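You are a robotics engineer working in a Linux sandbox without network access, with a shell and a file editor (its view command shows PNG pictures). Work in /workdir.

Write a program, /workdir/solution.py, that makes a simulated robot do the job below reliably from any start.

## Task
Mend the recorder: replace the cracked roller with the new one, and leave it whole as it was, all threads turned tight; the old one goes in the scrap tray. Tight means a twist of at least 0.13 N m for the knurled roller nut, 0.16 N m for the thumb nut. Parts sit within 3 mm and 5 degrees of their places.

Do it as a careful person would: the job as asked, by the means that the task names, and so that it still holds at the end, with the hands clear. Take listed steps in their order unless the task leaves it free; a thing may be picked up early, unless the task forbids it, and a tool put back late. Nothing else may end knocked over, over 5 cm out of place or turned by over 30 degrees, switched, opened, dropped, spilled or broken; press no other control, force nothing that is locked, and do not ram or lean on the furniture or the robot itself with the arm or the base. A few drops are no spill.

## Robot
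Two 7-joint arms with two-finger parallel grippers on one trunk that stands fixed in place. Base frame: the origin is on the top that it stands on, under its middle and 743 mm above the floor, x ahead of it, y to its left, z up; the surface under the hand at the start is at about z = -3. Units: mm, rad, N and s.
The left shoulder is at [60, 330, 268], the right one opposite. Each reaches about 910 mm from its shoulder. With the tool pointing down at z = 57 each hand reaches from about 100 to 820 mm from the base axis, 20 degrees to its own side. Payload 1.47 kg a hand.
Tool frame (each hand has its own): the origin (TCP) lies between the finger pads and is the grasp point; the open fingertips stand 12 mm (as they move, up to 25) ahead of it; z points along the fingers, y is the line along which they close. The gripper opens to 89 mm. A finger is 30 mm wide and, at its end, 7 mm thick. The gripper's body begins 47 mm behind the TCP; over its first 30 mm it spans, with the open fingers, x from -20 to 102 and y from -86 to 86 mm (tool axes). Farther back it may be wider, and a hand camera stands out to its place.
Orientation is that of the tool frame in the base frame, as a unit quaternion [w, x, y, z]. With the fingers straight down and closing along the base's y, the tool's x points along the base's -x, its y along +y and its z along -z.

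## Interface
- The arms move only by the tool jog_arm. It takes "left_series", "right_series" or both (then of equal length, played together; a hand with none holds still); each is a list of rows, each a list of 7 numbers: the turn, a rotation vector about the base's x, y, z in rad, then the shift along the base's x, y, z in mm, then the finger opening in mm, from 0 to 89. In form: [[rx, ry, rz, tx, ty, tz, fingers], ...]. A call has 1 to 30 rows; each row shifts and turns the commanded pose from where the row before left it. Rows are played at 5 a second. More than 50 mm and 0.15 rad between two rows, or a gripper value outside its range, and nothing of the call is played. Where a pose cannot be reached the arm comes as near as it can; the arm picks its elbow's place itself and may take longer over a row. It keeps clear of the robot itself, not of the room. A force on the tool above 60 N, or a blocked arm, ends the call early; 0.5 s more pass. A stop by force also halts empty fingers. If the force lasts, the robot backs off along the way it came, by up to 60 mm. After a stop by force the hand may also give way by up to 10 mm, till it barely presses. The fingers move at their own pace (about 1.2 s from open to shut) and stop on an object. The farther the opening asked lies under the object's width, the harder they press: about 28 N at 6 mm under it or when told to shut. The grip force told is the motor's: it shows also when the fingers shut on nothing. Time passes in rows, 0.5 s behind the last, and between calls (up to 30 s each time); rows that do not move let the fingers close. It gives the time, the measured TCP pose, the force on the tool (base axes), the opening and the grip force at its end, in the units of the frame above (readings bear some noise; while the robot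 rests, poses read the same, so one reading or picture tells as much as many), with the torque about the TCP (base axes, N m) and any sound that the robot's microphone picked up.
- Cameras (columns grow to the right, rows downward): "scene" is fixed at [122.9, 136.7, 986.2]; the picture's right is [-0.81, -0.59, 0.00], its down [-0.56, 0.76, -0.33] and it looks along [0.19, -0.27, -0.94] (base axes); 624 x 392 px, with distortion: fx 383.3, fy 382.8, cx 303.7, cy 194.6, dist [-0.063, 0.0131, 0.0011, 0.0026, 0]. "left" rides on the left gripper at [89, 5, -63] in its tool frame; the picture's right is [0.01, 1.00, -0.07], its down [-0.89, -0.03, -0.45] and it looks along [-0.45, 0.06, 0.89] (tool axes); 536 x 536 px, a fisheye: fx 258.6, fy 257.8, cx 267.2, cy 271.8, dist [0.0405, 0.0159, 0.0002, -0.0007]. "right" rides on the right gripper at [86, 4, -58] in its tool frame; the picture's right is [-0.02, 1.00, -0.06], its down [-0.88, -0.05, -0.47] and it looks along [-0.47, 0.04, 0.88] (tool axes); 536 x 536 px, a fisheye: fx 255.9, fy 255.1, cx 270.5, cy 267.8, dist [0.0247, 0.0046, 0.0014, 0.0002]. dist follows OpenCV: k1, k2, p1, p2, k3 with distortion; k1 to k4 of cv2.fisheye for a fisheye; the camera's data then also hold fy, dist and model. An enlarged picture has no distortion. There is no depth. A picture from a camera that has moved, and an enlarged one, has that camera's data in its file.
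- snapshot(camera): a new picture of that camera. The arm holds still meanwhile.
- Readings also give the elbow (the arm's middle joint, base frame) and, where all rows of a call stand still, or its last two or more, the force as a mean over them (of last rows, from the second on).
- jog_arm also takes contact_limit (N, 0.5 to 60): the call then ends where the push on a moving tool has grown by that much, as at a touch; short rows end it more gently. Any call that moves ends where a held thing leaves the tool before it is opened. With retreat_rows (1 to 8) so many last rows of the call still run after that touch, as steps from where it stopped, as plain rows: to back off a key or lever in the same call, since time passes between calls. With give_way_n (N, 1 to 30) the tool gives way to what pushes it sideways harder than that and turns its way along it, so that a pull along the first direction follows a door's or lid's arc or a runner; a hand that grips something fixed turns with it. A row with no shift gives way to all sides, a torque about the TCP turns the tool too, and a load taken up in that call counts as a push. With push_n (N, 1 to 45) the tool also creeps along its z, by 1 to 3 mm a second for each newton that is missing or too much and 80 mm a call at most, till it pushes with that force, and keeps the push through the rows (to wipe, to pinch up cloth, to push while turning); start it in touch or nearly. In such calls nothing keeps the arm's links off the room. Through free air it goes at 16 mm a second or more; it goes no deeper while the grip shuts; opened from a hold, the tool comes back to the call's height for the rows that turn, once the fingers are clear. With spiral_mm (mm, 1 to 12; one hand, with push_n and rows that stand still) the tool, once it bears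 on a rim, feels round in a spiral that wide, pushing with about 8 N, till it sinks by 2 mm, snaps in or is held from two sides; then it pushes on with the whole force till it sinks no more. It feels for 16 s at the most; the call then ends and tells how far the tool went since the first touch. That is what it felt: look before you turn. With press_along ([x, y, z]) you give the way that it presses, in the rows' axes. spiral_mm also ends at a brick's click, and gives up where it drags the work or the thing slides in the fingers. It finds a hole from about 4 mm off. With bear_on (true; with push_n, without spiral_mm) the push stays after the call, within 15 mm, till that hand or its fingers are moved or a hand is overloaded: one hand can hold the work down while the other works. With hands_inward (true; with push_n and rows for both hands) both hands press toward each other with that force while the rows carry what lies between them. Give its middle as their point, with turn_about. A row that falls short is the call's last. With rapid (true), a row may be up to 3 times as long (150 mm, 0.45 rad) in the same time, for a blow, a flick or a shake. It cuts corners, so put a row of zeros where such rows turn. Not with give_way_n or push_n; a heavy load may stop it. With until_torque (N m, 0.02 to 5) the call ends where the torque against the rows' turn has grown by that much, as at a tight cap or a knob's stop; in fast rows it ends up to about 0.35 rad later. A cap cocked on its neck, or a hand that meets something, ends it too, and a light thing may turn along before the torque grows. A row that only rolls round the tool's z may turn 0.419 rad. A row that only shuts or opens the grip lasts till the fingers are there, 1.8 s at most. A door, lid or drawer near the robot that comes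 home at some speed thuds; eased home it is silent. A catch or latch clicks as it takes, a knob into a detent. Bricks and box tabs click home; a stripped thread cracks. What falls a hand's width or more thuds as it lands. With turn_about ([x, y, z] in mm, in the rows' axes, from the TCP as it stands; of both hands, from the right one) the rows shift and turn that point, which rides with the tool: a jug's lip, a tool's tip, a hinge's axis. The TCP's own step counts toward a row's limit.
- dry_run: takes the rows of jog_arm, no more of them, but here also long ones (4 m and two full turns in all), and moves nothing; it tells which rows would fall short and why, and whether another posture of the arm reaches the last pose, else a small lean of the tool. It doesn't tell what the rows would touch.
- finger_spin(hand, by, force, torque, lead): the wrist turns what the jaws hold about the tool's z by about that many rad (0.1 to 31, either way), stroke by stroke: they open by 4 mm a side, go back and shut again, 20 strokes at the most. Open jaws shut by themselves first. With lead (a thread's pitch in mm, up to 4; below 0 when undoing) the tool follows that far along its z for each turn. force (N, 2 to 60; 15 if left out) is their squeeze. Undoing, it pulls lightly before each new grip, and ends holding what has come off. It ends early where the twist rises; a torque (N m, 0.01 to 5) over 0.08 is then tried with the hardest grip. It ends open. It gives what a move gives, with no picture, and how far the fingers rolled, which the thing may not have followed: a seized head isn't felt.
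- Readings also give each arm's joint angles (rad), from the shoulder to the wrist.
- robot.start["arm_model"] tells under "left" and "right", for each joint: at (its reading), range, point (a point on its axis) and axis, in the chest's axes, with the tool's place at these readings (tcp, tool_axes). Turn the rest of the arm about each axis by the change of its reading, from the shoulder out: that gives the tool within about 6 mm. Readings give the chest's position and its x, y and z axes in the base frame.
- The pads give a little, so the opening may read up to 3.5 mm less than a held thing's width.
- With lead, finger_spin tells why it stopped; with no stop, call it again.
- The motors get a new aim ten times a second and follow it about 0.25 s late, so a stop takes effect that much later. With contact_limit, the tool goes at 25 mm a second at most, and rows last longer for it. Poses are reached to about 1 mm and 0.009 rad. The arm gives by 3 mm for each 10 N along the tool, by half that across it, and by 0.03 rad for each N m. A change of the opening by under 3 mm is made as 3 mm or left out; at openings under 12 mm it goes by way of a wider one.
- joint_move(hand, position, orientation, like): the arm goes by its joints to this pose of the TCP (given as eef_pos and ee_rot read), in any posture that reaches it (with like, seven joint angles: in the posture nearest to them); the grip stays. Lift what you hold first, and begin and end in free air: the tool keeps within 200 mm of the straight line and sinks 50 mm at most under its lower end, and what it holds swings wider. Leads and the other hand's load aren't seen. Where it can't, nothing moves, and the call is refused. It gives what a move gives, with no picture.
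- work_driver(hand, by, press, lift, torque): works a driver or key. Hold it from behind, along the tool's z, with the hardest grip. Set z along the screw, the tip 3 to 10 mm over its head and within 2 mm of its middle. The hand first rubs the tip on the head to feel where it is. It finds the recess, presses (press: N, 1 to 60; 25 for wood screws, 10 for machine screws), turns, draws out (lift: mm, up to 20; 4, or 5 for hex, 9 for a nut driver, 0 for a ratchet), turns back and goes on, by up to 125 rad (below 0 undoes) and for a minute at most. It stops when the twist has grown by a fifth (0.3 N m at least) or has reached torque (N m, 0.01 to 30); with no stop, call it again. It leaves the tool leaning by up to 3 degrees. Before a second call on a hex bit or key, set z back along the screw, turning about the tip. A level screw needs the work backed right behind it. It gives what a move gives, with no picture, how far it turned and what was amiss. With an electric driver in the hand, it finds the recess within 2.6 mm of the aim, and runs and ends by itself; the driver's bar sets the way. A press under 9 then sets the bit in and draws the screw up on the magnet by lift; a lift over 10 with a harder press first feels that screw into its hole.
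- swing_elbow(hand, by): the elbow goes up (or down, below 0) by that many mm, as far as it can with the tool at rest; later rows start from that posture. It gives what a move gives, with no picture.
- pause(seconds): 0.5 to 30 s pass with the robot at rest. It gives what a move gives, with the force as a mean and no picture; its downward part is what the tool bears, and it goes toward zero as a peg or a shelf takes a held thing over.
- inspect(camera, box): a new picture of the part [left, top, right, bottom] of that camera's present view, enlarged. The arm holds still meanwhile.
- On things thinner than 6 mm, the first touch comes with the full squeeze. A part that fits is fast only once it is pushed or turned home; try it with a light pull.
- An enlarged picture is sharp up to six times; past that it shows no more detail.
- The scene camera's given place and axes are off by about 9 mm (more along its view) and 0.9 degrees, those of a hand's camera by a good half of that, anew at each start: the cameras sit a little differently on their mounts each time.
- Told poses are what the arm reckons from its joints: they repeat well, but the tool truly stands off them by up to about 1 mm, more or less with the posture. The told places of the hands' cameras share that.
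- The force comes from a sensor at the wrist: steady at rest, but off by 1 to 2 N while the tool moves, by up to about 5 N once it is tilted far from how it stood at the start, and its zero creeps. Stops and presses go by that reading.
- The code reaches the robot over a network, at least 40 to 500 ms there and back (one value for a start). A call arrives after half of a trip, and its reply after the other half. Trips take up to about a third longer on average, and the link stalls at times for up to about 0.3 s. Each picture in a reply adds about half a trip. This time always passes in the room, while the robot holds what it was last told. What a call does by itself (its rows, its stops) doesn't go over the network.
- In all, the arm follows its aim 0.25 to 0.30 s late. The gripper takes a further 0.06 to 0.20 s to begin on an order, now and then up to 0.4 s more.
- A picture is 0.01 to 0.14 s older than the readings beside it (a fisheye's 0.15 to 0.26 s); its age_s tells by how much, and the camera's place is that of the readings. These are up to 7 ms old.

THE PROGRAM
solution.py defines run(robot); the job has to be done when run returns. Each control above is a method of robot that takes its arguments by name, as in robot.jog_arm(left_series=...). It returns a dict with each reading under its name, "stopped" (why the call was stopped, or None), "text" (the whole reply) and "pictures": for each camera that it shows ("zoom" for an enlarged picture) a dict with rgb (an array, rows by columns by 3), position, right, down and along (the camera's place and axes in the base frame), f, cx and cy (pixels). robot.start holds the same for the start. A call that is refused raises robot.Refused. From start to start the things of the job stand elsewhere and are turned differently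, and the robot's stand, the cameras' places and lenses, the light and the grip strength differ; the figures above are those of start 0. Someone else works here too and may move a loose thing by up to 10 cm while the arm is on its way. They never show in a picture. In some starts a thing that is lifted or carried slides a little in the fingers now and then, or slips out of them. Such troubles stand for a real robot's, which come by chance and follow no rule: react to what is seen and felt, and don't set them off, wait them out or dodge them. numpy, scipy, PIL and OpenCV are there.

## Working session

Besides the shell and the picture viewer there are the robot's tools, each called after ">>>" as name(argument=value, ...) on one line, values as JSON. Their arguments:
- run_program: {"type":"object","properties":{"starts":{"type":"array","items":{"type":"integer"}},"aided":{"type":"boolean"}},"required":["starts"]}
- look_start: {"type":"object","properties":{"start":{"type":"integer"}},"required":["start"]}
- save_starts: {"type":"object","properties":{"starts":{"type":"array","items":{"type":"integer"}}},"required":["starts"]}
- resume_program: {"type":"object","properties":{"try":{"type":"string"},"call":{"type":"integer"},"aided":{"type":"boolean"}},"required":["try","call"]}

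Start 0 reads:
t: 0.0
left_eef_pos: [382.4, 83.3, 378.5]
left_ee_rot: [0.0, 0.0, 1.0, -0.001]
left_wrist_force: [0.0, 0.0, 0.0]
left_moment: [0.0, 0.0, 0.0]
left_opening: 88.8
left_grip_force: 0.1
left_joint angles: [0.857, -0.236, -0.173, 1.854, -0.04, 1.52, -2.452]
left_elbow: [54.9, 350.0, 564.9]
right_eef_pos: [377.8, -267.7, 328.5]
right_ee_rot: [-0.001, 0.0, 1.0, -0.002]
right_wrist_force: [-0.1, 0.0, 0.1]
right_moment: [0.01, -0.01, 0.0]
right_opening: 88.8
right_grip_force: 0.0
right_joint angles: [1.086, -0.698, -0.621, 2.22, -0.386, 1.529, -2.539]
right_elbow: [14.9, -482.0, 520.0]
chest position: [0.2, -0.2, 268.0]
chest axes: [[1.0, 0.0004, 0.0], [-0.0004, 1.0, 0.0], [0.0, 0.0, 1.0]]
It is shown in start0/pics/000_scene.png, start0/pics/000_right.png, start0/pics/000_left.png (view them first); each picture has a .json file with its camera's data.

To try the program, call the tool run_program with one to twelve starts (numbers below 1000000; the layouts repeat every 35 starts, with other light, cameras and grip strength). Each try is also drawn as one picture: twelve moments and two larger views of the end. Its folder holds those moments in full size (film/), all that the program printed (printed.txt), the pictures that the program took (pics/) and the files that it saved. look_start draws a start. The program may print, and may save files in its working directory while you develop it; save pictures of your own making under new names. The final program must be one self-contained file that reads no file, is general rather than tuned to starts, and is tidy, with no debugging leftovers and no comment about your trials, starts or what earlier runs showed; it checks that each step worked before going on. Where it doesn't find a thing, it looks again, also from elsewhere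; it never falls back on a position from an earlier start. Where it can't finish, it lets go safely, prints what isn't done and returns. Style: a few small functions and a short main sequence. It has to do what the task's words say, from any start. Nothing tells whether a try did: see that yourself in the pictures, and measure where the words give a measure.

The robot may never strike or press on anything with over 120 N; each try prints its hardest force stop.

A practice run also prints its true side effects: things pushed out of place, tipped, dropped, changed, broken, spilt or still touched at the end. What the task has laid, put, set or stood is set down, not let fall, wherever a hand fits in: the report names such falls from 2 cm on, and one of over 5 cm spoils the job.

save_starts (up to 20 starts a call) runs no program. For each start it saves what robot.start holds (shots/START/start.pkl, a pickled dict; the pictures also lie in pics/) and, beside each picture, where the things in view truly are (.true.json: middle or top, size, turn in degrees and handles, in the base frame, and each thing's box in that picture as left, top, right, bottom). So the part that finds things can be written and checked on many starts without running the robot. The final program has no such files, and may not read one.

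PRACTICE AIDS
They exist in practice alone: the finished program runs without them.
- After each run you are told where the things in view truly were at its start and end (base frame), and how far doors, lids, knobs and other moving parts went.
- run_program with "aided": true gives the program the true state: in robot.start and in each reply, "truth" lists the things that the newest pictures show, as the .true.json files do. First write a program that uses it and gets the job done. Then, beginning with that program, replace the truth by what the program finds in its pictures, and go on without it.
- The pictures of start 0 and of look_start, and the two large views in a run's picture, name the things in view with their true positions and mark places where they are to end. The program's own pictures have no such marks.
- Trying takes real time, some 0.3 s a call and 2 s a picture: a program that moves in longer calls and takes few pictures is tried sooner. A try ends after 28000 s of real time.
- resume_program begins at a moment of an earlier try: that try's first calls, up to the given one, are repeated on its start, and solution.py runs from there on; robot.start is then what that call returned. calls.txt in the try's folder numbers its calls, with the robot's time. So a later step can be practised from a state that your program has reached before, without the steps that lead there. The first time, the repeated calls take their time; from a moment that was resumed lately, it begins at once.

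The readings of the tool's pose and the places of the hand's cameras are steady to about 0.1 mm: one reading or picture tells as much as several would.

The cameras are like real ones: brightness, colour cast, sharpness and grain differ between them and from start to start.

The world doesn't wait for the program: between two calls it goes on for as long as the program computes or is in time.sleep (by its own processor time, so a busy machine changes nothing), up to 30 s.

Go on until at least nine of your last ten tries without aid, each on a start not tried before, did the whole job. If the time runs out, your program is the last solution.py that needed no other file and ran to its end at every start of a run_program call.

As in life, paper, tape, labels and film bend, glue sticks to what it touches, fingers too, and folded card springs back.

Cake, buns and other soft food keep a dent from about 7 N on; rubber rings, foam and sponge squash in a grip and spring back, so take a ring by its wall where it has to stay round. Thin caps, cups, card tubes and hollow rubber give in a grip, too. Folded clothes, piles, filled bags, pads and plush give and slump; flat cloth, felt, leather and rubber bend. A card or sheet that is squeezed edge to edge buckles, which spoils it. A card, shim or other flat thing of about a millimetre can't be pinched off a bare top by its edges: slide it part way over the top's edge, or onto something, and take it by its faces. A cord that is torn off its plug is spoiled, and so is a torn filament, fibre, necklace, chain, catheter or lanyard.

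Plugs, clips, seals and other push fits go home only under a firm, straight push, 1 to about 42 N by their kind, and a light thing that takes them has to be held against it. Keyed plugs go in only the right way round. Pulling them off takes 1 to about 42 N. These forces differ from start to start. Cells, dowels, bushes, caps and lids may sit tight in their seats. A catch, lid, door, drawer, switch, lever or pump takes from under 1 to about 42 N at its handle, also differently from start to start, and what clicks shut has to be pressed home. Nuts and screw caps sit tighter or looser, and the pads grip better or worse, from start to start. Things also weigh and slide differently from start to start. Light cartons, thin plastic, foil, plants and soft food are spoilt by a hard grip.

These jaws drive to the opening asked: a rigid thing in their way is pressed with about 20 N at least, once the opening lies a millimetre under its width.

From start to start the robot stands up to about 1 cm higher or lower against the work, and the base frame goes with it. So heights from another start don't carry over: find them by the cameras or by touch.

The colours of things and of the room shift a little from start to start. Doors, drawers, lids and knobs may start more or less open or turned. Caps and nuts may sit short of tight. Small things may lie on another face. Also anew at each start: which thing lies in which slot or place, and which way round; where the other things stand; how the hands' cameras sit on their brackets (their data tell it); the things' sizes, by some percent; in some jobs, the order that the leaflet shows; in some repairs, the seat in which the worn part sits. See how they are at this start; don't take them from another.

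```bash
cd /workdir; ls -laR . | head -50; for f in start0/pics/*.json; do echo $f; cat $f; echo; done; nproc; free -g
```

```text
.:
total 16
drwxr-xr-x  4 agent agent 4096 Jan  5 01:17 .
drwxr-xr-x 22 root  root  4096 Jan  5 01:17 ..
drwxr-xr-x  2 agent agent 4096 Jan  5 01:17 pics
drwxr-xr-x  3 agent agent 4096 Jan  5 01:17 start0

./pics:
total 8
drwxr-xr-x 2 agent agent 4096 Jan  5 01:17 .
drwxr-xr-x 4 agent agent 4096 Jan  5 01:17 ..

./start0:
total 12
drwxr-xr-x 3 agent agent 4096 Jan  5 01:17 .
drwxr-xr-x 4 agent agent 4096 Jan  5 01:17 ..
drwxr-xr-x 2 agent agent 4096 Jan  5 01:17 pics

./start0/pics:
total 1216
drwxr-xr-x 2 agent agent   4096 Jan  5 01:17 .
drwxr-xr-x 3 agent agent   4096 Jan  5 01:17 ..
-rw-r--r-- 1 agent agent    270 Jan  1  1970 000_left.json
-rw-r--r-- 1 agent agent 404251 Jan  1  1970 000_left.png
-rw-r--r-- 1 agent agent    270 Jan  1  1970 000_right.json
-rw-r--r-- 1 agent agent 380830 Jan  1  1970 000_right.png
-rw-r--r-- 1 agent agent    272 Jan  1  1970 000_scene.json
-rw-r--r-- 1 agent agent 434641 Jan  1  1970 000_scene.png
start0/pics/000_left.json
{"position": [294.2, 87.8, 441.9], "right": [-0.0044, 0.9976, 0.0681], "down": [0.8946, -0.0265, 0.4461], "along": [0.4468, 0.063, -0.8924], "f": 258.6, "cx": 267.2, "cy": 271.8, "fy": 257.8, "dist": [0.0405, 0.0159, 0.0002, -0.0007], "model": "fisheye", "age_s": 0.176}
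start0/pics/000_right.json
{"position": [291.4, -263.7, 387.4], "right": [0.0227, 0.998, 0.0589], "down": [0.8842, -0.0475, 0.4647], "along": [0.4666, 0.0415, -0.8835], "f": 255.9, "cx": 270.5, "cy": 267.8, "fy": 255.1, "dist": [0.0247, 0.0046, 0.0014, 0.0002], "model": "fisheye", "age_s": 0.197}
start0/pics/000_scene.json
{"position": [122.9, 136.7, 986.2], "right": [-0.806, -0.5919, 0.0], "down": [-0.5589, 0.7611, -0.3293], "along": [0.1949, -0.2654, -0.9442], "f": 383.3, "cx": 303.7, "cy": 194.6, "fy": 382.8, "dist": [-0.063, 0.0131, 0.0011, 0.0026, 0], "model": "radial", "age_s": 0.106}
2
               total        used        free      shared  buff/cache   available
Mem:               3           0           3           0           0           3
Swap:              0           0           0
```

View /workdir/start0/pics/000_scene.png

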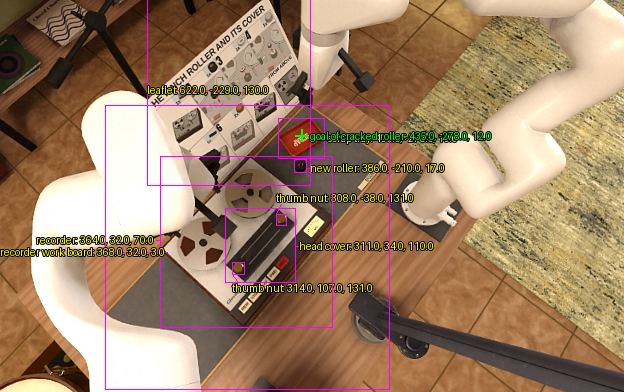

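View /workdir/start0/pics/000_right.png

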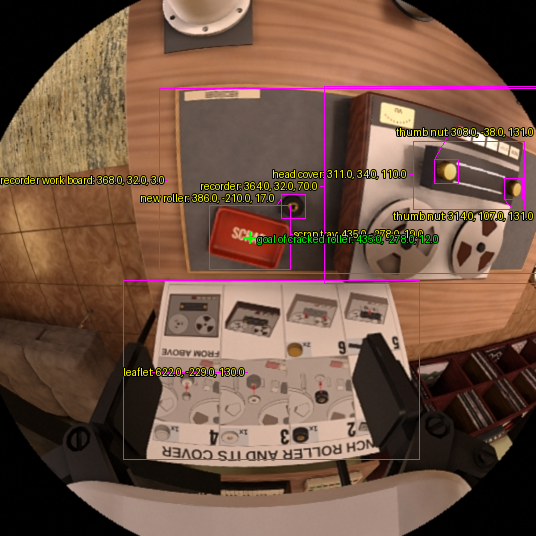

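View /workdir/start0/pics/000_left.png

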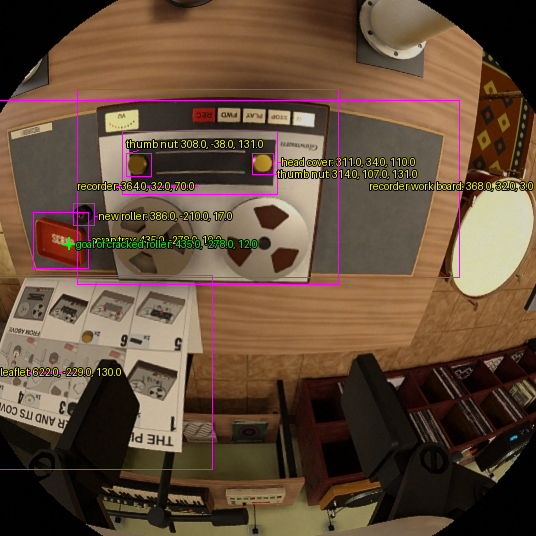

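>>> save_starts(starts=[0,1,2,3,4,5,6,7,8,9,10,11,12,13,14,15,16,17,18,19])

```text
shots/0: start.pkl, pics/000_scene.true.json, pics/000_right.true.json, pics/000_left.true.json
shots/1: start.pkl, pics/000_scene.true.json, pics/000_right.true.json, pics/000_left.true.json
shots/2: start.pkl, pics/000_scene.true.json, pics/000_right.true.json, pics/000_left.true.json
shots/3: start.pkl, pics/000_scene.true.json, pics/000_right.true.json, pics/000_left.true.json
shots/4: start.pkl, pics/000_scene.true.json, pics/000_right.true.json, pics/000_left.true.json
shots/5: start.pkl, pics/000_scene.true.json, pics/000_right.true.json, pics/000_left.true.json
shots/6: start.pkl, pics/000_scene.true.json, pics/000_right.true.json, pics/000_left.true.json
shots/7: start.pkl, pics/000_scene.true.json, pics/000_right.true.json, pics/000_left.true.json
shots/8: start.pkl, pics/000_scene.true.json, pics/000_right.true.json, pics/000_left.true.json
shots/9: start.pkl, pics/000_scene.true.json, pics/000_right.true.json, pics/000_left.true.json
shots/10: start.pkl, pics/000_scene.true.json, pics/000_right.true.json, pics/000_left.true.json
shots/11: start.pkl, pics/000_scene.true.json, pics/000_right.true.json, pics/000_left.true.json
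shots/12: start.pkl, pics/000_scene.true.json, pics/000_right.true.json, pics/000_left.true.json
shots/13: start.pkl, pics/000_scene.true.json, pics/000_right.true.json, pics/000_left.true.json
shots/14: start.pkl, pics/000_scene.true.json, pics/000_right.true.json, pics/000_left.true.json
shots/15: start.pkl, pics/000_scene.true.json, pics/000_right.true.json, pics/000_left.true.json
shots/16: start.pkl, pics/000_scene.true.json, pics/000_right.true.json, pics/000_left.true.json
shots/17: start.pkl, pics/000_scene.true.json, pics/000_right.true.json, pics/000_left.true.json
shots/18: start.pkl, pics/000_scene.true.json, pics/000_right.true.json, pics/000_left.true.json
shots/19: start.pkl, pics/000_scene.true.json, pics/000_right.true.json, pics/000_left.true.json
```

```bash
cd /workdir; ls -R shots | head -40; cat shots/0/pics/*.true.json; python3 -c "
import pickle
d=pickle.load(open('shots/0/start.pkl','rb'))
for k,v in d.items():
    if k!='pictures': print(k,':',v)
print({k:{a:(b if a!='rgb' else b.shape) for a,b in v.items()} for k,v in d['pictures'].items()})
"; python3 -V; pip list 2>/dev/null
```

```text
shots:
0
1
10
11
12
13
14
15
16
17
18
19
2
3
4
5
6
7
8
9

shots/0:
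pics
start.pkl

shots/0/pics:
000_left.json
000_left.png
000_left.true.json
000_right.json
000_right.png
000_right.true.json
000_scene.json
000_scene.png
000_scene.true.json

shots/1:
pics
start.pkl
{"time_s": 0.0, "things": [{"name": "new roller", "centre": [386.0, -210.0, 17.0], "size": [32.0, 32.0, 17.0], "yaw": -66.0, "tilt": 0, "foot_top_z": [8.0, 25.0], "box": [73, 203, 94, 225]}, {"name": "head cover", "centre": [311.0, 34.0, 110.0], "size": [173.0, 54.0, 27.0], "yaw": -92.0, "tilt": 0, "foot_top_z": [97.0, 124.0], "box": [122, 131, 277, 194]}, {"name": "thumb nut", "centre": [314.0, 107.0, 131.0], "size": [23.0, 23.0, 13.0], "yaw": -92.0, "tilt": 0, "foot_top_z": [124.0, 137.0], "box": [252, 153, 273, 174]}, {"name": "thumb nut", "centre": [308.0, -38.0, 131.0], "size": [23.0, 23.0, 13.0], "yaw": -92.0, "tilt": 0, "foot_top_z": [124.0, 137.0], "box": [126, 153, 151, 176]}, {"name": "scrap tray", "top": [435.0, -278.0, 12.0], "size": [101.0, 69.0], "yaw": 72.0}, {"name": "scrap tray", "centre": [435.0, -278.0, 19.0], "size": [111.0, 78.0, 22.0], "yaw": 72.0, "tilt": 0, "foot_top_z": [8.0, 30.0], "box": [33, 212, 88, 268]}, {"name": "recorder", "centre": [364.0, 32.0, 70.0], "size": [327.0, 276.0, 124.0], "yaw": -92.0, "tilt": 0, "foot_top_z": [8.0, 132.0], "box": [77, 89, 338, 284]}, {"name": "leaflet", "centre": [622.0, -229.0, 130.0], "size": [420.0, 193.0, 265.0], "yaw": -92.0, "tilt": 0, "foot_top_z": [-3.0, 262.0], "box": [-36, 275, 212, 469]}, {"name": "recorder work board", "centre": [368.0, 32.0, 3.0], "size": [827.0, 301.0, 11.0], "yaw": -92.0, "tilt": 0, "foot_top_z": [-3.0, 8.0], "box": [-12, 100, 459, 277]}]}{"time_s": 0.0, "things": [{"name": "new roller", "centre": [386.0, -210.0, 17.0], "size": [32.0, 32.0, 17.0], "yaw": -66.0, "tilt": 0, "foot_top_z":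 [8.0, 25.0], "box": [281, 194, 305, 218]}, {"name": "head cover", "centre": [311.0, 34.0, 110.0], "size": [173.0, 54.0, 27.0], "yaw": -92.0, "tilt": 0, "foot_top_z": [97.0, 124.0], "box": [413, 141, 524, 209]}, {"name": "thumb nut", "centre": [314.0, 107.0, 131.0], "size": [23.0, 23.0, 13.0], "yaw": -92.0, "tilt": 0, "foot_top_z": [124.0, 137.0], "box": [504, 178, 522, 199]}, {"name": "thumb nut", "centre": [308.0, -38.0, 131.0], "size": [23.0, 23.0, 13.0], "yaw": -92.0, "tilt": 0, "foot_top_z": [124.0, 137.0], "box": [434, 159, 458, 183]}, {"name": "scrap tray", "top": [435.0, -278.0, 12.0], "size": [101.0, 69.0], "yaw": 72.0}, {"name": "scrap tray", "centre": [435.0, -278.0, 19.0], "size": [111.0, 78.0, 22.0], "yaw": 72.0, "tilt": 0, "foot_top_z": [8.0, 30.0], "box": [209, 205, 290, 269]}, {"name": "recorder", "centre": [364.0, 32.0, 70.0], "size": [327.0, 276.0, 124.0], "yaw": -92.0, "tilt": 0, "foot_top_z": [8.0, 132.0], "box": [324, 86, 538, 283]}, {"name": "leaflet", "centre": [622.0, -229.0, 130.0], "size": [420.0, 193.0, 265.0], "yaw": -92.0, "tilt": 0, "foot_top_z": [-3.0, 262.0], "box": [123, 280, 419, 459]}, {"name": "recorder work board", "centre": [368.0, 32.0, 3.0], "size": [827.0, 301.0, 11.0], "yaw": -92.0, "tilt": 0, "foot_top_z": [-3.0, 8.0], "box": [159, 88, 566, 273]}]}{"time_s": 0.0, "things": [{"name": "new roller", "centre": [386.0, -210.0, 17.0], "size": [32.0, 32.0, 17.0], "yaw": -66.0, "tilt": 0, "foot_top_z": [8.0, 25.0], "box": [294, 159, 306, 172]}, {"name": "head cover", "centre": [311.0, 34.0, 110.0], "size": [173.0, 54.0, 27.0], "yaw": -92.0, "tilt": 0, "foot_top_z": [97.0, 124.0], "box": [225, 208, 295, 282]}, {"name": "thumb nut", "centre": [314.0, 107.0, 131.0], "size": [23.0, 23.0, 13.0], "yaw": -92.0, "tilt": 0, "foot_top_z": [124.0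, 137.0], "box": [232, 262, 244, 274]}, {"name": "thumb nut", "centre": [308.0, -38.0, 131.0], "size": [23.0, 23.0, 13.0], "yaw": -92.0, "tilt": 0, "foot_top_z": [124.0, 137.0], "box": [276, 214, 286, 225]}, {"name": "scrap tray", "top": [435.0, -278.0, 12.0], "size": [101.0, 69.0], "yaw": 72.0}, {"name": "scrap tray", "centre": [435.0, -278.0, 19.0], "size": [111.0, 78.0, 22.0], "yaw": 72.0, "tilt": 0, "foot_top_z": [8.0, 30.0], "box": [278, 118, 324, 158]}, {"name": "recorder", "centre": [364.0, 32.0, 70.0], "size": [327.0, 276.0, 124.0], "yaw": -92.0, "tilt": 0, "foot_top_z": [8.0, 132.0], "box": [160, 156, 332, 327]}, {"name": "leaflet", "centre": [622.0, -229.0, 130.0], "size": [420.0, 193.0, 265.0], "yaw": -92.0, "tilt": 0, "foot_top_z": [-3.0, 262.0], "box": [147, -4, 310, 185]}, {"name": "recorder work board", "centre": [368.0, 32.0, 3.0], "size": [827.0, 301.0, 11.0], "yaw": -92.0, "tilt": 0, "foot_top_z": [-3.0, 8.0], "box": [105, 105, 389, 389]}]}stopped : None
text : t: 0.0
left_eef_pos: [382.4, 83.3, 378.5]
left_ee_rot: [0.0, 0.0, 1.0, -0.001]
left_wrist_force: [0.0, 0.0, 0.0]
left_moment: [0.0, 0.0, 0.0]
left_opening: 88.8
left_grip_force: 0.1
left_joint angles: [0.857, -0.236, -0.173, 1.854, -0.04, 1.52, -2.452]
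left_elbow: [54.9, 350.0, 564.9]
right_eef_pos: [377.8, -267.7, 328.5]
right_ee_rot: [-0.001, 0.0, 1.0, -0.002]
right_wrist_force: [-0.1, 0.0, 0.1]
right_moment: [0.01, -0.01, 0.0]
right_opening: 88.8
right_grip_force: 0.0
right_joint angles: [1.086, -0.698, -0.621, 2.22, -0.386, 1.529, -2.539]
right_elbow: [14.9, -482.0, 520.0]
chest position: [0.2, -0.2, 268.0]
chest axes: [[1.0, 0.0004, 0.0], [-0.0004, 1.0, 0.0], [0.0, 0.0, 1.0]]
t : 0.0
left_eef_pos : [382.4, 83.3, 378.5]
left_ee_rot : [0.0, 0.0, 1.0, -0.001]
left_wrist_force : [0.0, 0.0, 0.0]
left_moment : [0.0, 0.0, 0.0]
left_opening : 88.8
left_grip_force : 0.1
left_joint angles : [0.857, -0.236, -0.173, 1.854, -0.04, 1.52, -2.452]
left_elbow : [54.9, 350.0, 564.9]
right_eef_pos : [377.8, -267.7, 328.5]
right_ee_rot : [-0.001, 0.0, 1.0, -0.002]
right_wrist_force : [-0.1, 0.0, 0.1]
right_moment : [0.01, -0.01, 0.0]
right_opening : 88.8
right_grip_force : 0.0
right_joint angles : [1.086, -0.698, -0.621, 2.22, -0.386, 1.529, -2.539]
right_elbow : [14.9, -482.0, 520.0]
chest position : [0.2, -0.2, 268.0]
chest axes : [[1.0, 0.0004, 0.0], [-0.0004, 1.0, 0.0], [0.0, 0.0, 1.0]]
arm_model : {'left': {'at': [0.85661, -0.23649, -0.17331, 1.85354, -0.03979, 1.52018, -2.45219], 'range': [[-3.05433, 3.05433], [-2.02458, 2.05949], [-3.05433, 3.05433], [-0.05236, 3.15905], [-3.05433, 3.05433], [-1.65806, 3.10669], [-3.05433, 3.05433]], 'point': [[60.0, 330.0, 0.0], [60.0, 330.0, 0.0], [15.0, 381.9, 284.9], [54.8, 349.8, 297.0], [323.6, 132.0, 357.3], [323.6, 132.0, 357.3], [382.3, 83.5, 260.4]], 'axis': [[0.0, 0.0, -1.0], [0.7556, 0.655, 0.0], [0.1534, -0.177, -0.9722], [0.6344, 0.7719, -0.0404], [-0.7703, 0.6357, 0.0497], [0.6365, 0.7713, -0.0007], [-0.0003, 0.0012, 1.0]], 'slides': [False, False, False, False, False, False, False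], 'tcp': [382.3, 83.4, 110.6], 'tool_axes': [[-1.0, 0.0005, -0.0003], [0.0005, 1.0, -0.0012], [0.0003, -0.0012, -1.0]]}, 'right': {'at': [1.08612, -0.69778, -0.62186, 2.21936, -0.38607, 1.52838, -2.53928], 'range': [[-3.05433, 3.05433], [-2.02458, 2.05949], [-3.05433, 3.05433], [-0.05236, 3.15905], [-3.05433, 3.05433], [-1.65806, 3.10669], [-3.05433, 3.05433]], 'point': [[60.0, -330.0, 0.0], [60.0, -330.0, 0.0], [-27.7, -496.6, 224.5], [14.6, -481.9, 252.0], [315.7, -310.0, 307.7], [315.7, -310.0, 307.7], [378.0, -267.3, 210.4]], 'axis': [[0.0, 0.0, 1.0], [-0.8849, 0.4659, 0.0], [-0.2993, -0.5686, 0.7663], [-0.5112, 0.7737, 0.3744], [0.8229, 0.5663, -0.0467], [-0.567, 0.8237, -0.002], [-0.0024, -0.004, -1.0]], 'slides': [False, False, False, False, False, False, False], 'tcp': [377.7, -267.9, 60.6], 'tool_axes': [[-1.0, -0.0005, 0.0024], [-0.0005, 1.0, -0.004], [-0.0024, -0.004, -1.0]]}}
{'scene': {'position': array([122.9, 136.7, 986.2]), 'right': array([-0.806 , -0.5919,  0.    ]), 'down': array([-0.5589,  0.7611, -0.3293]), 'along': array([ 0.1949, -0.2654, -0.9442]), 'f': 383.3, 'cx': 303.7, 'cy': 194.6, 'fy': 382.8, 'dist': array([-0.063 ,  0.0131,  0.0011,  0.0026,  0.    ]), 'model': 'radial', 'age_s': 0.106, 'rgb': (392, 624, 3)}, 'right': {'position': array([ 291.4, -263.7,  387.4]), 'right': array([0.0227, 0.998 , 0.0589]), 'down': array([ 0.8842, -0.0475,  0.4647]), 'along': array([ 0.4666,  0.0415, -0.8835]), 'f': 255.9, 'cx': 270.5, 'cy': 267.8, 'fy': 255.1, 'dist': array([0.0247, 0.0046, 0.0014, 0.0002]), 'model': 'fisheye', 'age_s': 0.197, 'rgb': (536, 536, 3)}, 'left': {'position': array([294.2,  87.8, 441.9]), 'right': array([-0.0044,  0.9976,  0.0681]), 'down': array([ 0.8946, -0.0265,  0.4461]), 'along': array([ 0.4468,  0.063 , -0.8924]), 'f': 258.6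, 'cx': 267.2, 'cy': 271.8, 'fy': 257.8, 'dist': array([ 0.0405,  0.0159,  0.0002, -0.0007]), 'model': 'fisheye', 'age_s': 0.176, 'rgb': (536, 536, 3)}}
Python 3.13.15
```

>>> save_starts(starts=[20,21,22,23,24,25,26,27,28,29,30,31,32,33,34,35,36,37,38,39])

```text
shots/20: start.pkl, pics/000_scene.true.json, pics/000_right.true.json, pics/000_left.true.json
shots/21: start.pkl, pics/000_scene.true.json, pics/000_right.true.json, pics/000_left.true.json
shots/22: start.pkl, pics/000_scene.true.json, pics/000_right.true.json, pics/000_left.true.json
shots/23: start.pkl, pics/000_scene.true.json, pics/000_right.true.json, pics/000_left.true.json
shots/24: start.pkl, pics/000_scene.true.json, pics/000_right.true.json, pics/000_left.true.json
shots/25: start.pkl, pics/000_scene.true.json, pics/000_right.true.json, pics/000_left.true.json
shots/26: start.pkl, pics/000_scene.true.json, pics/000_right.true.json, pics/000_left.true.json
shots/27: start.pkl, pics/000_scene.true.json, pics/000_right.true.json, pics/000_left.true.json
shots/28: start.pkl, pics/000_scene.true.json, pics/000_right.true.json, pics/000_left.true.json
shots/29: start.pkl, pics/000_scene.true.json, pics/000_right.true.json, pics/000_left.true.json
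shots/30: start.pkl, pics/000_scene.true.json, pics/000_right.true.json, pics/000_left.true.json
shots/31: start.pkl, pics/000_scene.true.json, pics/000_right.true.json, pics/000_left.true.json
shots/32: start.pkl, pics/000_scene.true.json, pics/000_right.true.json, pics/000_left.true.json
shots/33: start.pkl, pics/000_scene.true.json, pics/000_right.true.json, pics/000_left.true.json
shots/34: start.pkl, pics/000_scene.true.json, pics/000_right.true.json, pics/000_left.true.json
shots/35: start.pkl, pics/000_scene.true.json, pics/000_right.true.json, pics/000_left.true.json
shots/36: start.pkl, pics/000_scene.true.json, pics/000_right.true.json, pics/000_left.true.json
shots/37: start.pkl, pics/000_scene.true.json, pics/000_right.true.json, pics/000_left.true.json
shots/38: start.pkl, pics/000_scene.true.json, pics/000_right.true.json, pics/000_left.true.json
shots/39: start.pkl, pics/000_scene.true.json, pics/000_right.true.json, pics/000_left.true.json
```

```bash
cd /workdir; mkdir -p dev; cat > dev/summ.py <<'E'
import json,pickle,glob,os
for s in range(40):
    if not os.path.exists(f'shots/{s}'): continue
    d=pickle.load(open(f'shots/{s}/start.pkl','rb'))
    th={}
    for c in ['scene','left','right']:
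        for t in json.load(open(f'shots/{s}/pics/000_{c}.true.json'))['things']:
            if 'centre' in t: th[(t['name'],tuple(t['centre']))]=t
    print(s,'L',d['left_eef_pos'],'R',d['right_eef_pos'],'cam',d['pictures']['scene']['position'])
    for (n,c),t in sorted(th.items()):
        print('    ',n,[int(x) for x in c],[int(x) for x in t['size']],t['yaw'],t['tilt'],t['foot_top_z'])
E
python3 dev/summ.py | head -130
python3 -c "
import cv2,scipy,numpy;print(cv2.__version__,scipy.__version__,numpy.__version__)
import importlib
for m in ['torch','sklearn','skimage','matplotlib','mujoco','numba']:
    try: importlib.import_module(m);print(m,'ok')
    except Exception as e: print(m,'no')
"
```

```text
0 L [382.4, 83.3, 378.5] R [377.8, -267.7, 328.5] cam [122.9 136.7 986.2]
     head cover [311, 34, 110] [173, 54, 27] -92.0 0 [97.0, 124.0]
     leaflet [622, -229, 130] [420, 193, 265] -92.0 0 [-3.0, 262.0]
     new roller [386, -210, 17] [32, 32, 17] -66.0 0 [8.0, 25.0]
     recorder [364, 32, 70] [327, 276, 124] -92.0 0 [8.0, 132.0]
     recorder work board [368, 32, 3] [827, 301, 11] -92.0 0 [-3.0, 8.0]
     scrap tray [435, -278, 19] [111, 78, 22] 72.0 0 [8.0, 30.0]
     thumb nut [308, -38, 131] [23, 23, 13] -92.0 0 [124.0, 137.0]
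     thumb nut [314, 107, 131] [23, 23, 13] -92.0 0 [124.0, 137.0]
1 L [350.8, 174.7, 393.4] R [371.2, -126.1, 337.8] cam [-153.3  377.5  821.8]
     head cover [254, 126, 112] [184, 58, 29] -87.0 0 [98.0, 127.0]
     leaflet [590, -109, 125] [420, 193, 265] -87.0 0 [-8.0, 257.0]
     new roller [377, -108, 13] [34, 34, 18] 46.0 0 [4.0, 22.0]
     recorder [310, 128, 70] [346, 292, 131] -87.0 0 [4.0, 135.0]
     recorder work board [314, 128, -2] [825, 296, 12] -87.0 0 [-8.0, 4.0]
     scrap tray [388, -189, 16] [107, 80, 24] -166.0 0 [4.0, 28.0]
     thumb nut [251, 202, 134] [25, 25, 14] -87.0 0 [127.0, 141.0]
     thumb nut [258, 49, 134] [25, 25, 14] -87.0 0 [127.0, 141.0]
2 L [418.1, 197.9, 319.1] R [368.0, -133.5, 338.5] cam [-118.1  438.1  771.9]
     head cover [306, 98, 107] [166, 52, 26] -97.0 0 [94.0, 120.0]
     leaflet [595, -187, 131] [420, 193, 265] -97.0 0 [-2.0, 263.0]
     new roller [374, -147, 18] [31, 31, 16] -171.0 0 [10.0, 26.0]
     recorder [356, 92, 69] [312, 264, 119] -97.0 0 [10.0, 128.0]
     recorder work board [361, 91, 4] [809, 302, 12] -97.0 0 [-2.0, 10.0]
     scrap tray [426, -200, 20] [108, 70, 21] -113.0 0 [10.0, 31.0]
     thumb nut [298, 29, 127] [22, 22, 13] -97.0 0 [120.0, 133.0]
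     thumb nut [314, 167, 127] [22, 22, 13] -97.0 0 [120.0, 133.0]
3 L [397.3, 237.4, 330.7] R [380.0, -92.6, 394.9] cam [ 173.  -691.7  670.5]
     head cover [295, 141, 111] [177, 55, 28] -79.0 0 [97.0, 125.0]
     leaflet [658, -45, 128] [420, 193, 265] -79.0 0 [-5.0, 261.0]
     new roller [436, -57, 15] [33, 33, 17] -4.0 0 [6.0, 24.0]
     recorder [347, 150, 70] [333, 281, 126] -79.0 0 [6.0, 133.0]
     recorder work board [352, 151, 1] [826, 300, 11] -79.0 0 [-5.0, 7.0]
     scrap tray [508, -127, 17] [104, 70, 21] 111.0 0 [6.0, 28.0]
     thumb nut [281, 213, 131] [24, 24, 13] -79.0 0 [125.0, 138.0]
     thumb nut [309, 68, 131] [24, 24, 13] -79.0 0 [125.0, 138.0]
4 L [328.3, 213.4, 401.2] R [459.3, -58.1, 351.9] cam [-98.7 318.7 867.6]
     head cover [266, 135, 107] [169, 53, 26] -82.0 0 [94.0, 120.0]
     leaflet [619, -66, 129] [420, 193, 265] -82.0 0 [-4.0, 262.0]
4.12.0 1.16.1 2.3.5
torch no
sklearn no
skimage no
matplotlib no
mujoco ok
numba noTraceback (most recent call last):
  File "/workdir/dev/summ.py", line 11, in <module>
    print('    ',n,[int(x) for x in c],[int(x) for x in t['size']],t['yaw'],t['tilt'],t['foot_top_z'])
                                                        ~^^^^^^^^
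KeyError: 'size'
```

```bash
cd /workdir; cat > dev/summ.py <<'E'
import json,pickle,glob,os
import numpy as np
for s in range(40):
    if not os.path.exists(f'shots/{s}'): continue
    d=pickle.load(open(f'shots/{s}/start.pkl','rb'))
    th={}
    for c in ['scene','left','right']:
        for t in json.load(open(f'shots/{s}/pics/000_{c}.true.json'))['things']:
            if 'centre' in t and 'size' in t: th[t['name']]=t
            elif 'top' not in t: print('   odd',t)
    r=th['recorder'];a=np.radians(r['yaw']+90);R=np.array([[np.cos(a),np.sin(a)],[-np.sin(a),np.cos(a)]])
    loc=lambda n:(R@(np.array(th[n]['centre'][:2])-r['centre'][:2])).round().astype(int).tolist() if n in th else None
    I=lambda v:[int(x) for x in v]
    print(s,'L',I(d['left_eef_pos']),'R',I(d['right_eef_pos']),'rec',I(r['centre']),r['yaw']+90,'w',r['size'][0],'z',r['foot_top_z'],'cov',I(th['head cover']['centre']),'new',loc('new roller'),'tray',loc('scrap tray'),'leaf',loc('leaflet'),'board',loc('recorder work board'),I(th['recorder work board']['size']), set(th)-{'recorder','head cover','new roller','scrap tray','leaflet','recorder work board','thumb nut'})
E
python3 dev/summ.py
python3 - <<'E'
import cv2,numpy as np,pickle
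for k in range(2):
  ims=[]
  for s in range(k*6,k*6+6):
    d=pickle.load(open(f'/workdir/shots/{s}/start.pkl','rb'))
    ims.append(d['pictures']['scene']['rgb'][:,:,::-1])
  cv2.imwrite(f'/workdir/dev/m{k}.png',np.vstack([np.hstack(ims[i:i+2]) for i in (0,2,4)]))
E
```

```text
0 L [382, 83, 378] R [377, -267, 328] rec [364, 32, 70] -2.0 w 327.0 z [8.0, 132.0] cov [311, 34, 110] new [30, -241] tray [82, -307] leaf [267, -252] board [4, 0] [827, 301, 11] set()
1 L [350, 174, 393] R [371, -126, 337] rec [310, 128, 70] 3.0 w 346.0 z [4.0, 135.0] cov [254, 126, 112] new [55, -239] tray [61, -321] leaf [267, -251] board [4, 0] [825, 296, 12] set()
2 L [418, 197, 319] R [368, -133, 338] rec [356, 92, 69] -7.0 w 312.0 z [10.0, 128.0] cov [306, 98, 107] new [47, -235] tray [105, -281] leaf [271, -248] board [5, 0] [809, 302, 12] set()
3 L [397, 237, 330] R [380, -92, 394] rec [347, 150, 70] 11.0 w 333.0 z [6.0, 133.0] cov [295, 141, 111] new [48, -220] tray [105, -303] leaf [268, -251] board [5, 0] [826, 300, 11] set()
   odd {'name': 'microphone stand boom', 'centre': [872.0, 68.0, 321.0], 'handles': [[947.0, -71.0, 321.0]], 'moves': 'turns', 'axis': [-0.88, -0.47, 0.0], 'pivot': [853.0, 104.0, 321.0], 'now': -0.0, 'shut_open': [0.0, 50.0]}
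   odd {'name': 'microphone stand boom', 'centre': [872.0, 68.0, 321.0], 'handles': [[947.0, -71.0, 321.0]], 'moves': 'turns', 'axis': [-0.88, -0.47, 0.0], 'pivot': [853.0, 104.0, 321.0], 'now': -0.0, 'shut_open': [0.0, 50.0], 'box': [233, 437, 314, 445]}
   odd {'name': 'microphone stand boom', 'centre': [872.0, 68.0, 321.0], 'handles': [[947.0, -71.0, 321.0]], 'moves': 'turns', 'axis': [-0.88, -0.47, 0.0], 'pivot': [853.0, 104.0, 321.0], 'now': -0.0, 'shut_open': [0.0, 50.0]}
4 L [328, 213, 401] R [459, -58, 351] rec [317, 142, 68] 8.0 w 318.0 z [8.0, 128.0] cov [266, 135, 107] new [33, -236] tray [114, -295] leaf [270, -248] board [4, 0] [813, 299, 11] set()
5 L [366, 138, 418] R [366, -138, 403] rec [346, 93, 71] 8.0 w 325.0 z [10.0, 133.0] cov [294, 86, 111] new [34, -247] tray [99, -280] leaf [269, -251] board [5, 0] [849, 315, 12] set()
6 L [376, 108, 351] R [356, -162, 339] rec [362, 38, 62] -12.0 w 309.0 z [4.0, 121.0] cov [313, 49, 101] new [44, -244] tray [110, -282] leaf [269, -251] board [4, 0] [810, 309, 11] set()
7 L [352, 171, 387] R [377, -104, 425] rec [337, 110, 76] 9.0 w 341.0 z [11.0, 141.0] cov [283, 101, 118] new [37, -257] tray [105, -297] leaf [272, -248] board [5, 0] [857, 315, 12] set()
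8 L [327, 215, 400] R [382, -82, 385] rec [340, 137, 78] 12.0 w 349.0 z [11.0, 144.0] cov [285, 125, 121] new [35, -230] tray [21, -319] leaf [271, -248] board [5, 0] [795, 298, 12] set()
9 L [365, 141, 348] R [376, -111, 319] rec [348, 113, 70] 8.0 w 322.0 z [9.0, 131.0] cov [297, 105, 110] new [43, -249] tray [19, -330] leaf [269, -251] board [5, -1] [830, 300, 12] set()
10 L [405, 222, 389] R [379, -97, 404] rec [320, 130, 66] 10.0 w 337.0 z [2.0, 130.0] cov [267, 120, 108] new [33, -255] tray [106, -295] leaf [268, -251] board [5, -1] [821, 301, 12] set()
11 L [365, 139, 345] R [347, -180, 351] rec [280, 74, 73] 0.0 w 336.0 z [9.0, 137.0] cov [226, 75, 114] new [44, -239] tray [10, -333] leaf [269, -250] board [5, 0] [796, 313, 12] set()
12 L [331, 208, 399] R [376, -107, 306] rec [332, 113, 67] 13.0 w 299.0 z [11.0, 124.0] cov [285, 102, 104] new [42, -244] tray [112, -283] leaf [271, -247] board [4, 0] [812, 307, 12] set()
13 L [372, 120, 388] R [364, -143, 393] rec [336, 69, 66] 5.0 w 318.0 z [5.0, 126.0] cov [285, 64, 105] new [40, -248] tray [109, -304] leaf [271, -248] board [5, 1] [809, 312, 11] set()
14 L [381, 88, 351] R [330, -210, 370] rec [329, 55, 69] -4.0 w 322.0 z [7.0, 130.0] cov [277, 59, 108] new [29, -252] tray [99, -302] leaf [268, -251] board [4, -1] [828, 297, 12] set()
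15 L [384, 74, 411] R [397, -236, 322] rec [372, 35, 69] -8.0 w 316.0 z [9.0, 129.0] cov [321, 42, 108] new [41, -268] tray [106, -279] leaf [271, -248] board [4, 1] [858, 311, 12] set()
16 L [455, 79, 379] R [386, -254, 334] rec [356, 23, 67] -5.0 w 344.0 z [2.0, 132.0] cov [301, 28, 110] new [19, -272] tray [112, -323] leaf [270, -249] board [5, 0] [859, 318, 12] set()
17 L [414, 206, 319] R [384, -76, 360] rec [365, 128, 59] 6.0 w 302.0 z [2.0, 117.0] cov [317, 123, 97] new [33, -235] tray [104, -298] leaf [269, -251] board [5, -1] [804, 298, 11] set()
18 L [367, 134, 426] R [365, -140, 421] rec [353, 70, 78] -9.0 w 351.0 z [11.0, 144.0] cov [297, 80, 121] new [46, -213] tray [104, -294] leaf [269, -251] board [5, 1] [817, 315, 12] set()
19 L [385, 68, 321] R [337, -198, 364] rec [364, 7, 73] -11.0 w 344.0 z [8.0, 138.0] cov [310, 18, 115] new [32, -233] tray [99, -289] leaf [269, -249] board [4, 1] [805, 299, 11] set()
20 L [410, 213, 362] R [372, -120, 332] rec [336, 146, 65] 13.0 w 310.0 z [6.0, 124.0] cov [287, 135, 103] new [45, -250] tray [112, -312] leaf [268, -251] board [5, 0] [848, 315, 12] set()
   odd {'name': 'microphone stand boom', 'centre': [840.0, -140.0, 329.0], 'handles': [[890.0, -291.0, 329.0]], 'moves': 'turns', 'axis': [-0.95, -0.31, 0.0], 'pivot': [827.0, -101.0, 329.0], 'now': -0.0, 'shut_open': [0.0, 50.0], 'box': [186, -6, 232, 24]}
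   odd {'name': 'microphone stand boom', 'centre': [840.0, -140.0, 329.0], 'handles': [[890.0, -291.0, 329.0]], 'moves': 'turns', 'axis': [-0.95, -0.31, 0.0], 'pivot': [827.0, -101.0, 329.0], 'now': -0.0, 'shut_open': [0.0, 50.0]}
   odd {'name': 'microphone stand boom', 'centre': [840.0, -140.0, 329.0], 'handles': [[890.0, -291.0, 329.0]], 'moves': 'turns', 'axis': [-0.95, -0.31, 0.0], 'pivot': [827.0, -101.0, 329.0], 'now': -0.0, 'shut_open': [0.0, 50.0], 'box': [153, 425, 448, 503]}
21 L [384, 72, 399] R [424, -252, 426] rec [306, 30, 75] -2.0 w 343.0 z [10.0, 140.0] cov [251, 32, 118] new [36, -250] tray [123, -311] leaf [271, -249] board [5, 0] [860, 314, 11] set()
22 L [379, 97, 335] R [372, -274, 364] rec [325, 18, 71] -5.0 w 322.0 z [9.0, 132.0] cov [273, 22, 110] new [31, -263] tray [105, -293] leaf [269, -251] board [4, 0] [851, 311, 12] set()
23 L [352, 171, 380] R [385, -74, 374] rec [362, 131, 68] 10.0 w 345.0 z [3.0, 134.0] cov [307, 121, 111] new [34, -276] tray [111, -258] leaf [269, -250] board [4, -1] [852, 318, 12] set()
24 L [330, 211, 350] R [379, -99, 323] rec [342, 112, 69] 8.0 w 341.0 z [4.0, 134.0] cov [288, 104, 111] new [40, -223] tray [113, -302] leaf [272, -248] board [5, 0] [823, 303, 12] set()
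25 L [409, 218, 392] R [370, -125, 370] rec [368, 92, 66] 2.0 w 335.0 z [2.0, 129.0] cov [314, 91, 107] new [37, -209] tray [105, -298] leaf [268, -251] board [5, 1] [813, 301, 12] set()
26 L [385, 68, 347] R [364, -382, 378] rec [358, -36, 74] -14.0 w 333.0 z [11.0, 138.0] cov [306, -23, 115] new [33, -223] tray [98, -297] leaf [270, -250] board [5, 0] [825, 316, 11] set()
   odd {'name': 'microphone stand boom', 'centre': [852.0, -92.0, 328.0], 'handles': [[896.0, -245.0, 328.0]], 'moves': 'turns', 'axis': [-0.96, -0.28, 0.0], 'pivot': [841.0, -53.0, 328.0], 'now': -0.0, 'shut_open': [0.0, 50.0], 'box': [425, 49, 543, 83]}
   odd {'name': 'microphone stand boom', 'centre': [852.0, -92.0, 328.0], 'handles': [[896.0, -245.0, 328.0]], 'moves': 'turns', 'axis': [-0.96, -0.28, 0.0], 'pivot': [841.0, -53.0, 328.0], 'now': -0.0, 'shut_open': [0.0, 50.0]}
   odd {'name': 'microphone stand boom', 'centre': [852.0, -92.0, 328.0], 'handles': [[896.0, -245.0, 328.0]], 'moves': 'turns', 'axis': [-0.96, -0.28, 0.0], 'pivot': [841.0, -53.0, 328.0], 'now': -0.0, 'shut_open': [0.0, 50.0]}
27 L [364, 143, 363] R [455, -201, 313] rec [325, 99, 69] -4.0 w 313.0 z [10.0, 128.0] cov [275, 103, 108] new [43, -244] tray [117, -298] leaf [270, -250] board [5, 0] [795, 316, 11] set()
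28 L [381, 87, 357] R [322, -222, 374] rec [347, 39, 65] -8.0 w 314.0 z [6.0, 125.0] cov [297, 45, 104] new [42, -264] tray [114, -311] leaf [271, -249] board [5, 0] [843, 310, 12] set()
29 L [361, 150, 356] R [353, -168, 336] rec [347, 60, 64] -11.0 w 316.0 z [4.0, 124.0] cov [297, 69, 103] new [36, -253] tray [118, -296] leaf [270, -249] board [5, 0] [810, 306, 12] set()
30 L [342, 190, 358] R [383, -77, 357] rec [342, 148, 72] 11.0 w 319.0 z [12.0, 133.0] cov [292, 139, 112] new [32, -247] tray [105, -290] leaf [268, -252] board [5, 0] [849, 297, 12] set()
31 L [341, 190, 407] R [372, -119, 379] rec [322, 98, 60] -4.0 w 304.0 z [2.0, 118.0] cov [273, 102, 98] new [35, -245] tray [96, -292] leaf [267, -252] board [5, 0] [803, 305, 12] set()
32 L [360, 153, 389] R [361, -150, 375] rec [345, 59, 71] -7.0 w 319.0 z [10.0, 131.0] cov [295, 65, 110] new [39, -238] tray [110, -299] leaf [270, -250] board [5, 0] [829, 317, 11] set()
33 L [352, 170, 349] R [352, -171, 349] rec [352, 66, 64] -11.0 w 309.0 z [6.0, 123.0] cov [304, 76, 102] new [36, -243] tray [106, -281] leaf [270, -249] board [5, 1] [851, 305, 12] set()
34 L [477, 318, 312] R [379, -95, 322] rec [353, 143, 66] 10.0 w 335.0 z [2.0, 130.0] cov [300, 134, 107] new [43, -221] tray [108, -318] leaf [268, -251] board [5, 0] [828, 319, 12] set()
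35 L [383, 78, 334] R [338, -198, 412] rec [364, 32, 70] -2.0 w 327.0 z [8.0, 132.0] cov [311, 34, 110] new [30, -241] tray [82, -307] leaf [267, -252] board [4, 0] [827, 301, 11] set()
36 L [418, 197, 329] R [381, -92, 418] rec [310, 128, 70] 3.0 w 346.0 z [4.0, 135.0] cov [254, 126, 112] new [55, -239] tray [61, -321] leaf [267, -251] board [4, 0] [825, 296, 12] set()
37 L [424, 183, 311] R [372, -120, 332] rec [356, 92, 69] -7.0 w 312.0 z [10.0, 128.0] cov [306, 98, 107] new [47, -235] tray [105, -281] leaf [271, -249] board [5, 0] [809, 302, 12] set()
38 L [316, 231, 419] R [384, -71, 417] rec [347, 150, 70] 11.0 w 333.0 z [6.0, 133.0] cov [295, 140, 111] new [48, -220] tray [105, -303] leaf [268, -251] board [5, 0] [826, 300, 11] set()
39 L [332, 207, 366] R [388, -45, 318] rec [317, 142, 68] 8.0 w 318.0 z [8.0, 128.0] cov [266, 135, 107] new [33, -236] tray [114, -295] leaf [270, -248] board [4, 0] [813, 299, 11] set()
```

View /workdir/dev/m0.png

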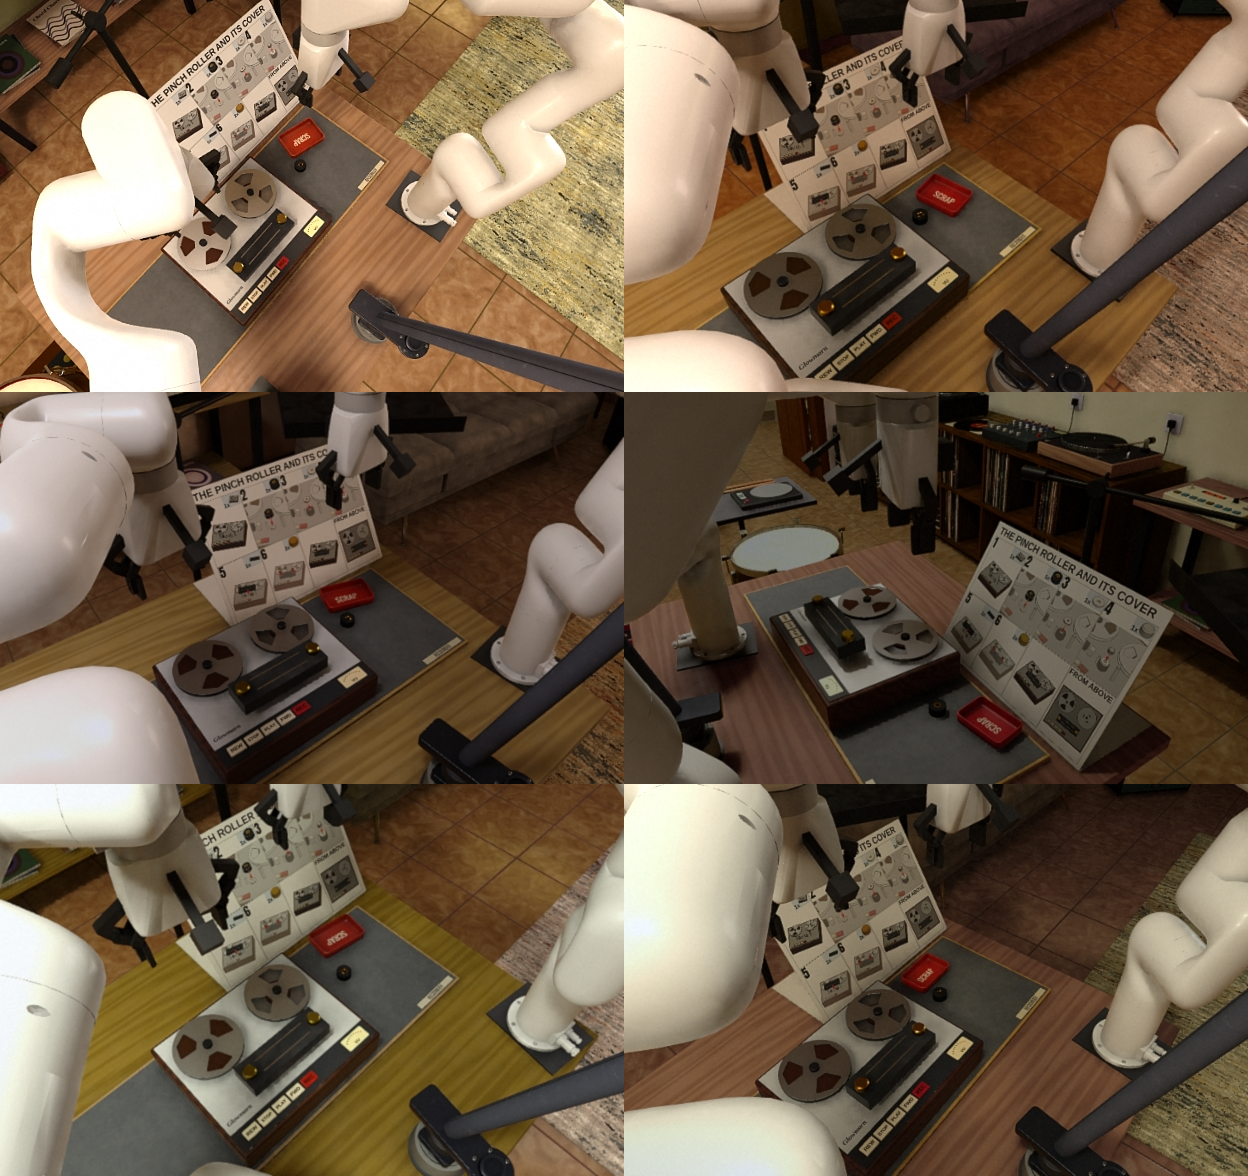

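```bash
cd /workdir; cat > solution.py <<'E'
import numpy as np, cv2
def run(robot):
    print(robot.start.get('truth'))
    print([a for a in dir(robot) if not a.startswith('_')])
    for box in ([140,275,410,465],[150,355,290,455],[260,355,380,455],[270,275,410,365],[150,275,290,365]):
        r=robot.inspect(camera='right',box=box)
        print({k:(v if k!='pictures' else {c:{a:(b if a!='rgb' else b.shape) for a,b in p.items()} for c,p in v.items()}) for k,v in r.items() if k!='truth'})
    r=robot.inspect(camera='left',box=[110,80,290,260])
    r=robot.inspect(camera='left',box=[100,340,210,450])
    r=robot.inspect(camera='right',box=[250,165,340,255])
    r=robot.jog_arm(right_series=[[0,0,0,0,0,-10,89]]*3)
    print({k:(v if k!='pictures' else {c:{a:(b if a!='rgb' else b.shape) for a,b in p.items()} for c,p in v.items()}) for k,v in r.items() if k!='truth'})
E
```

```text
(no output)
```

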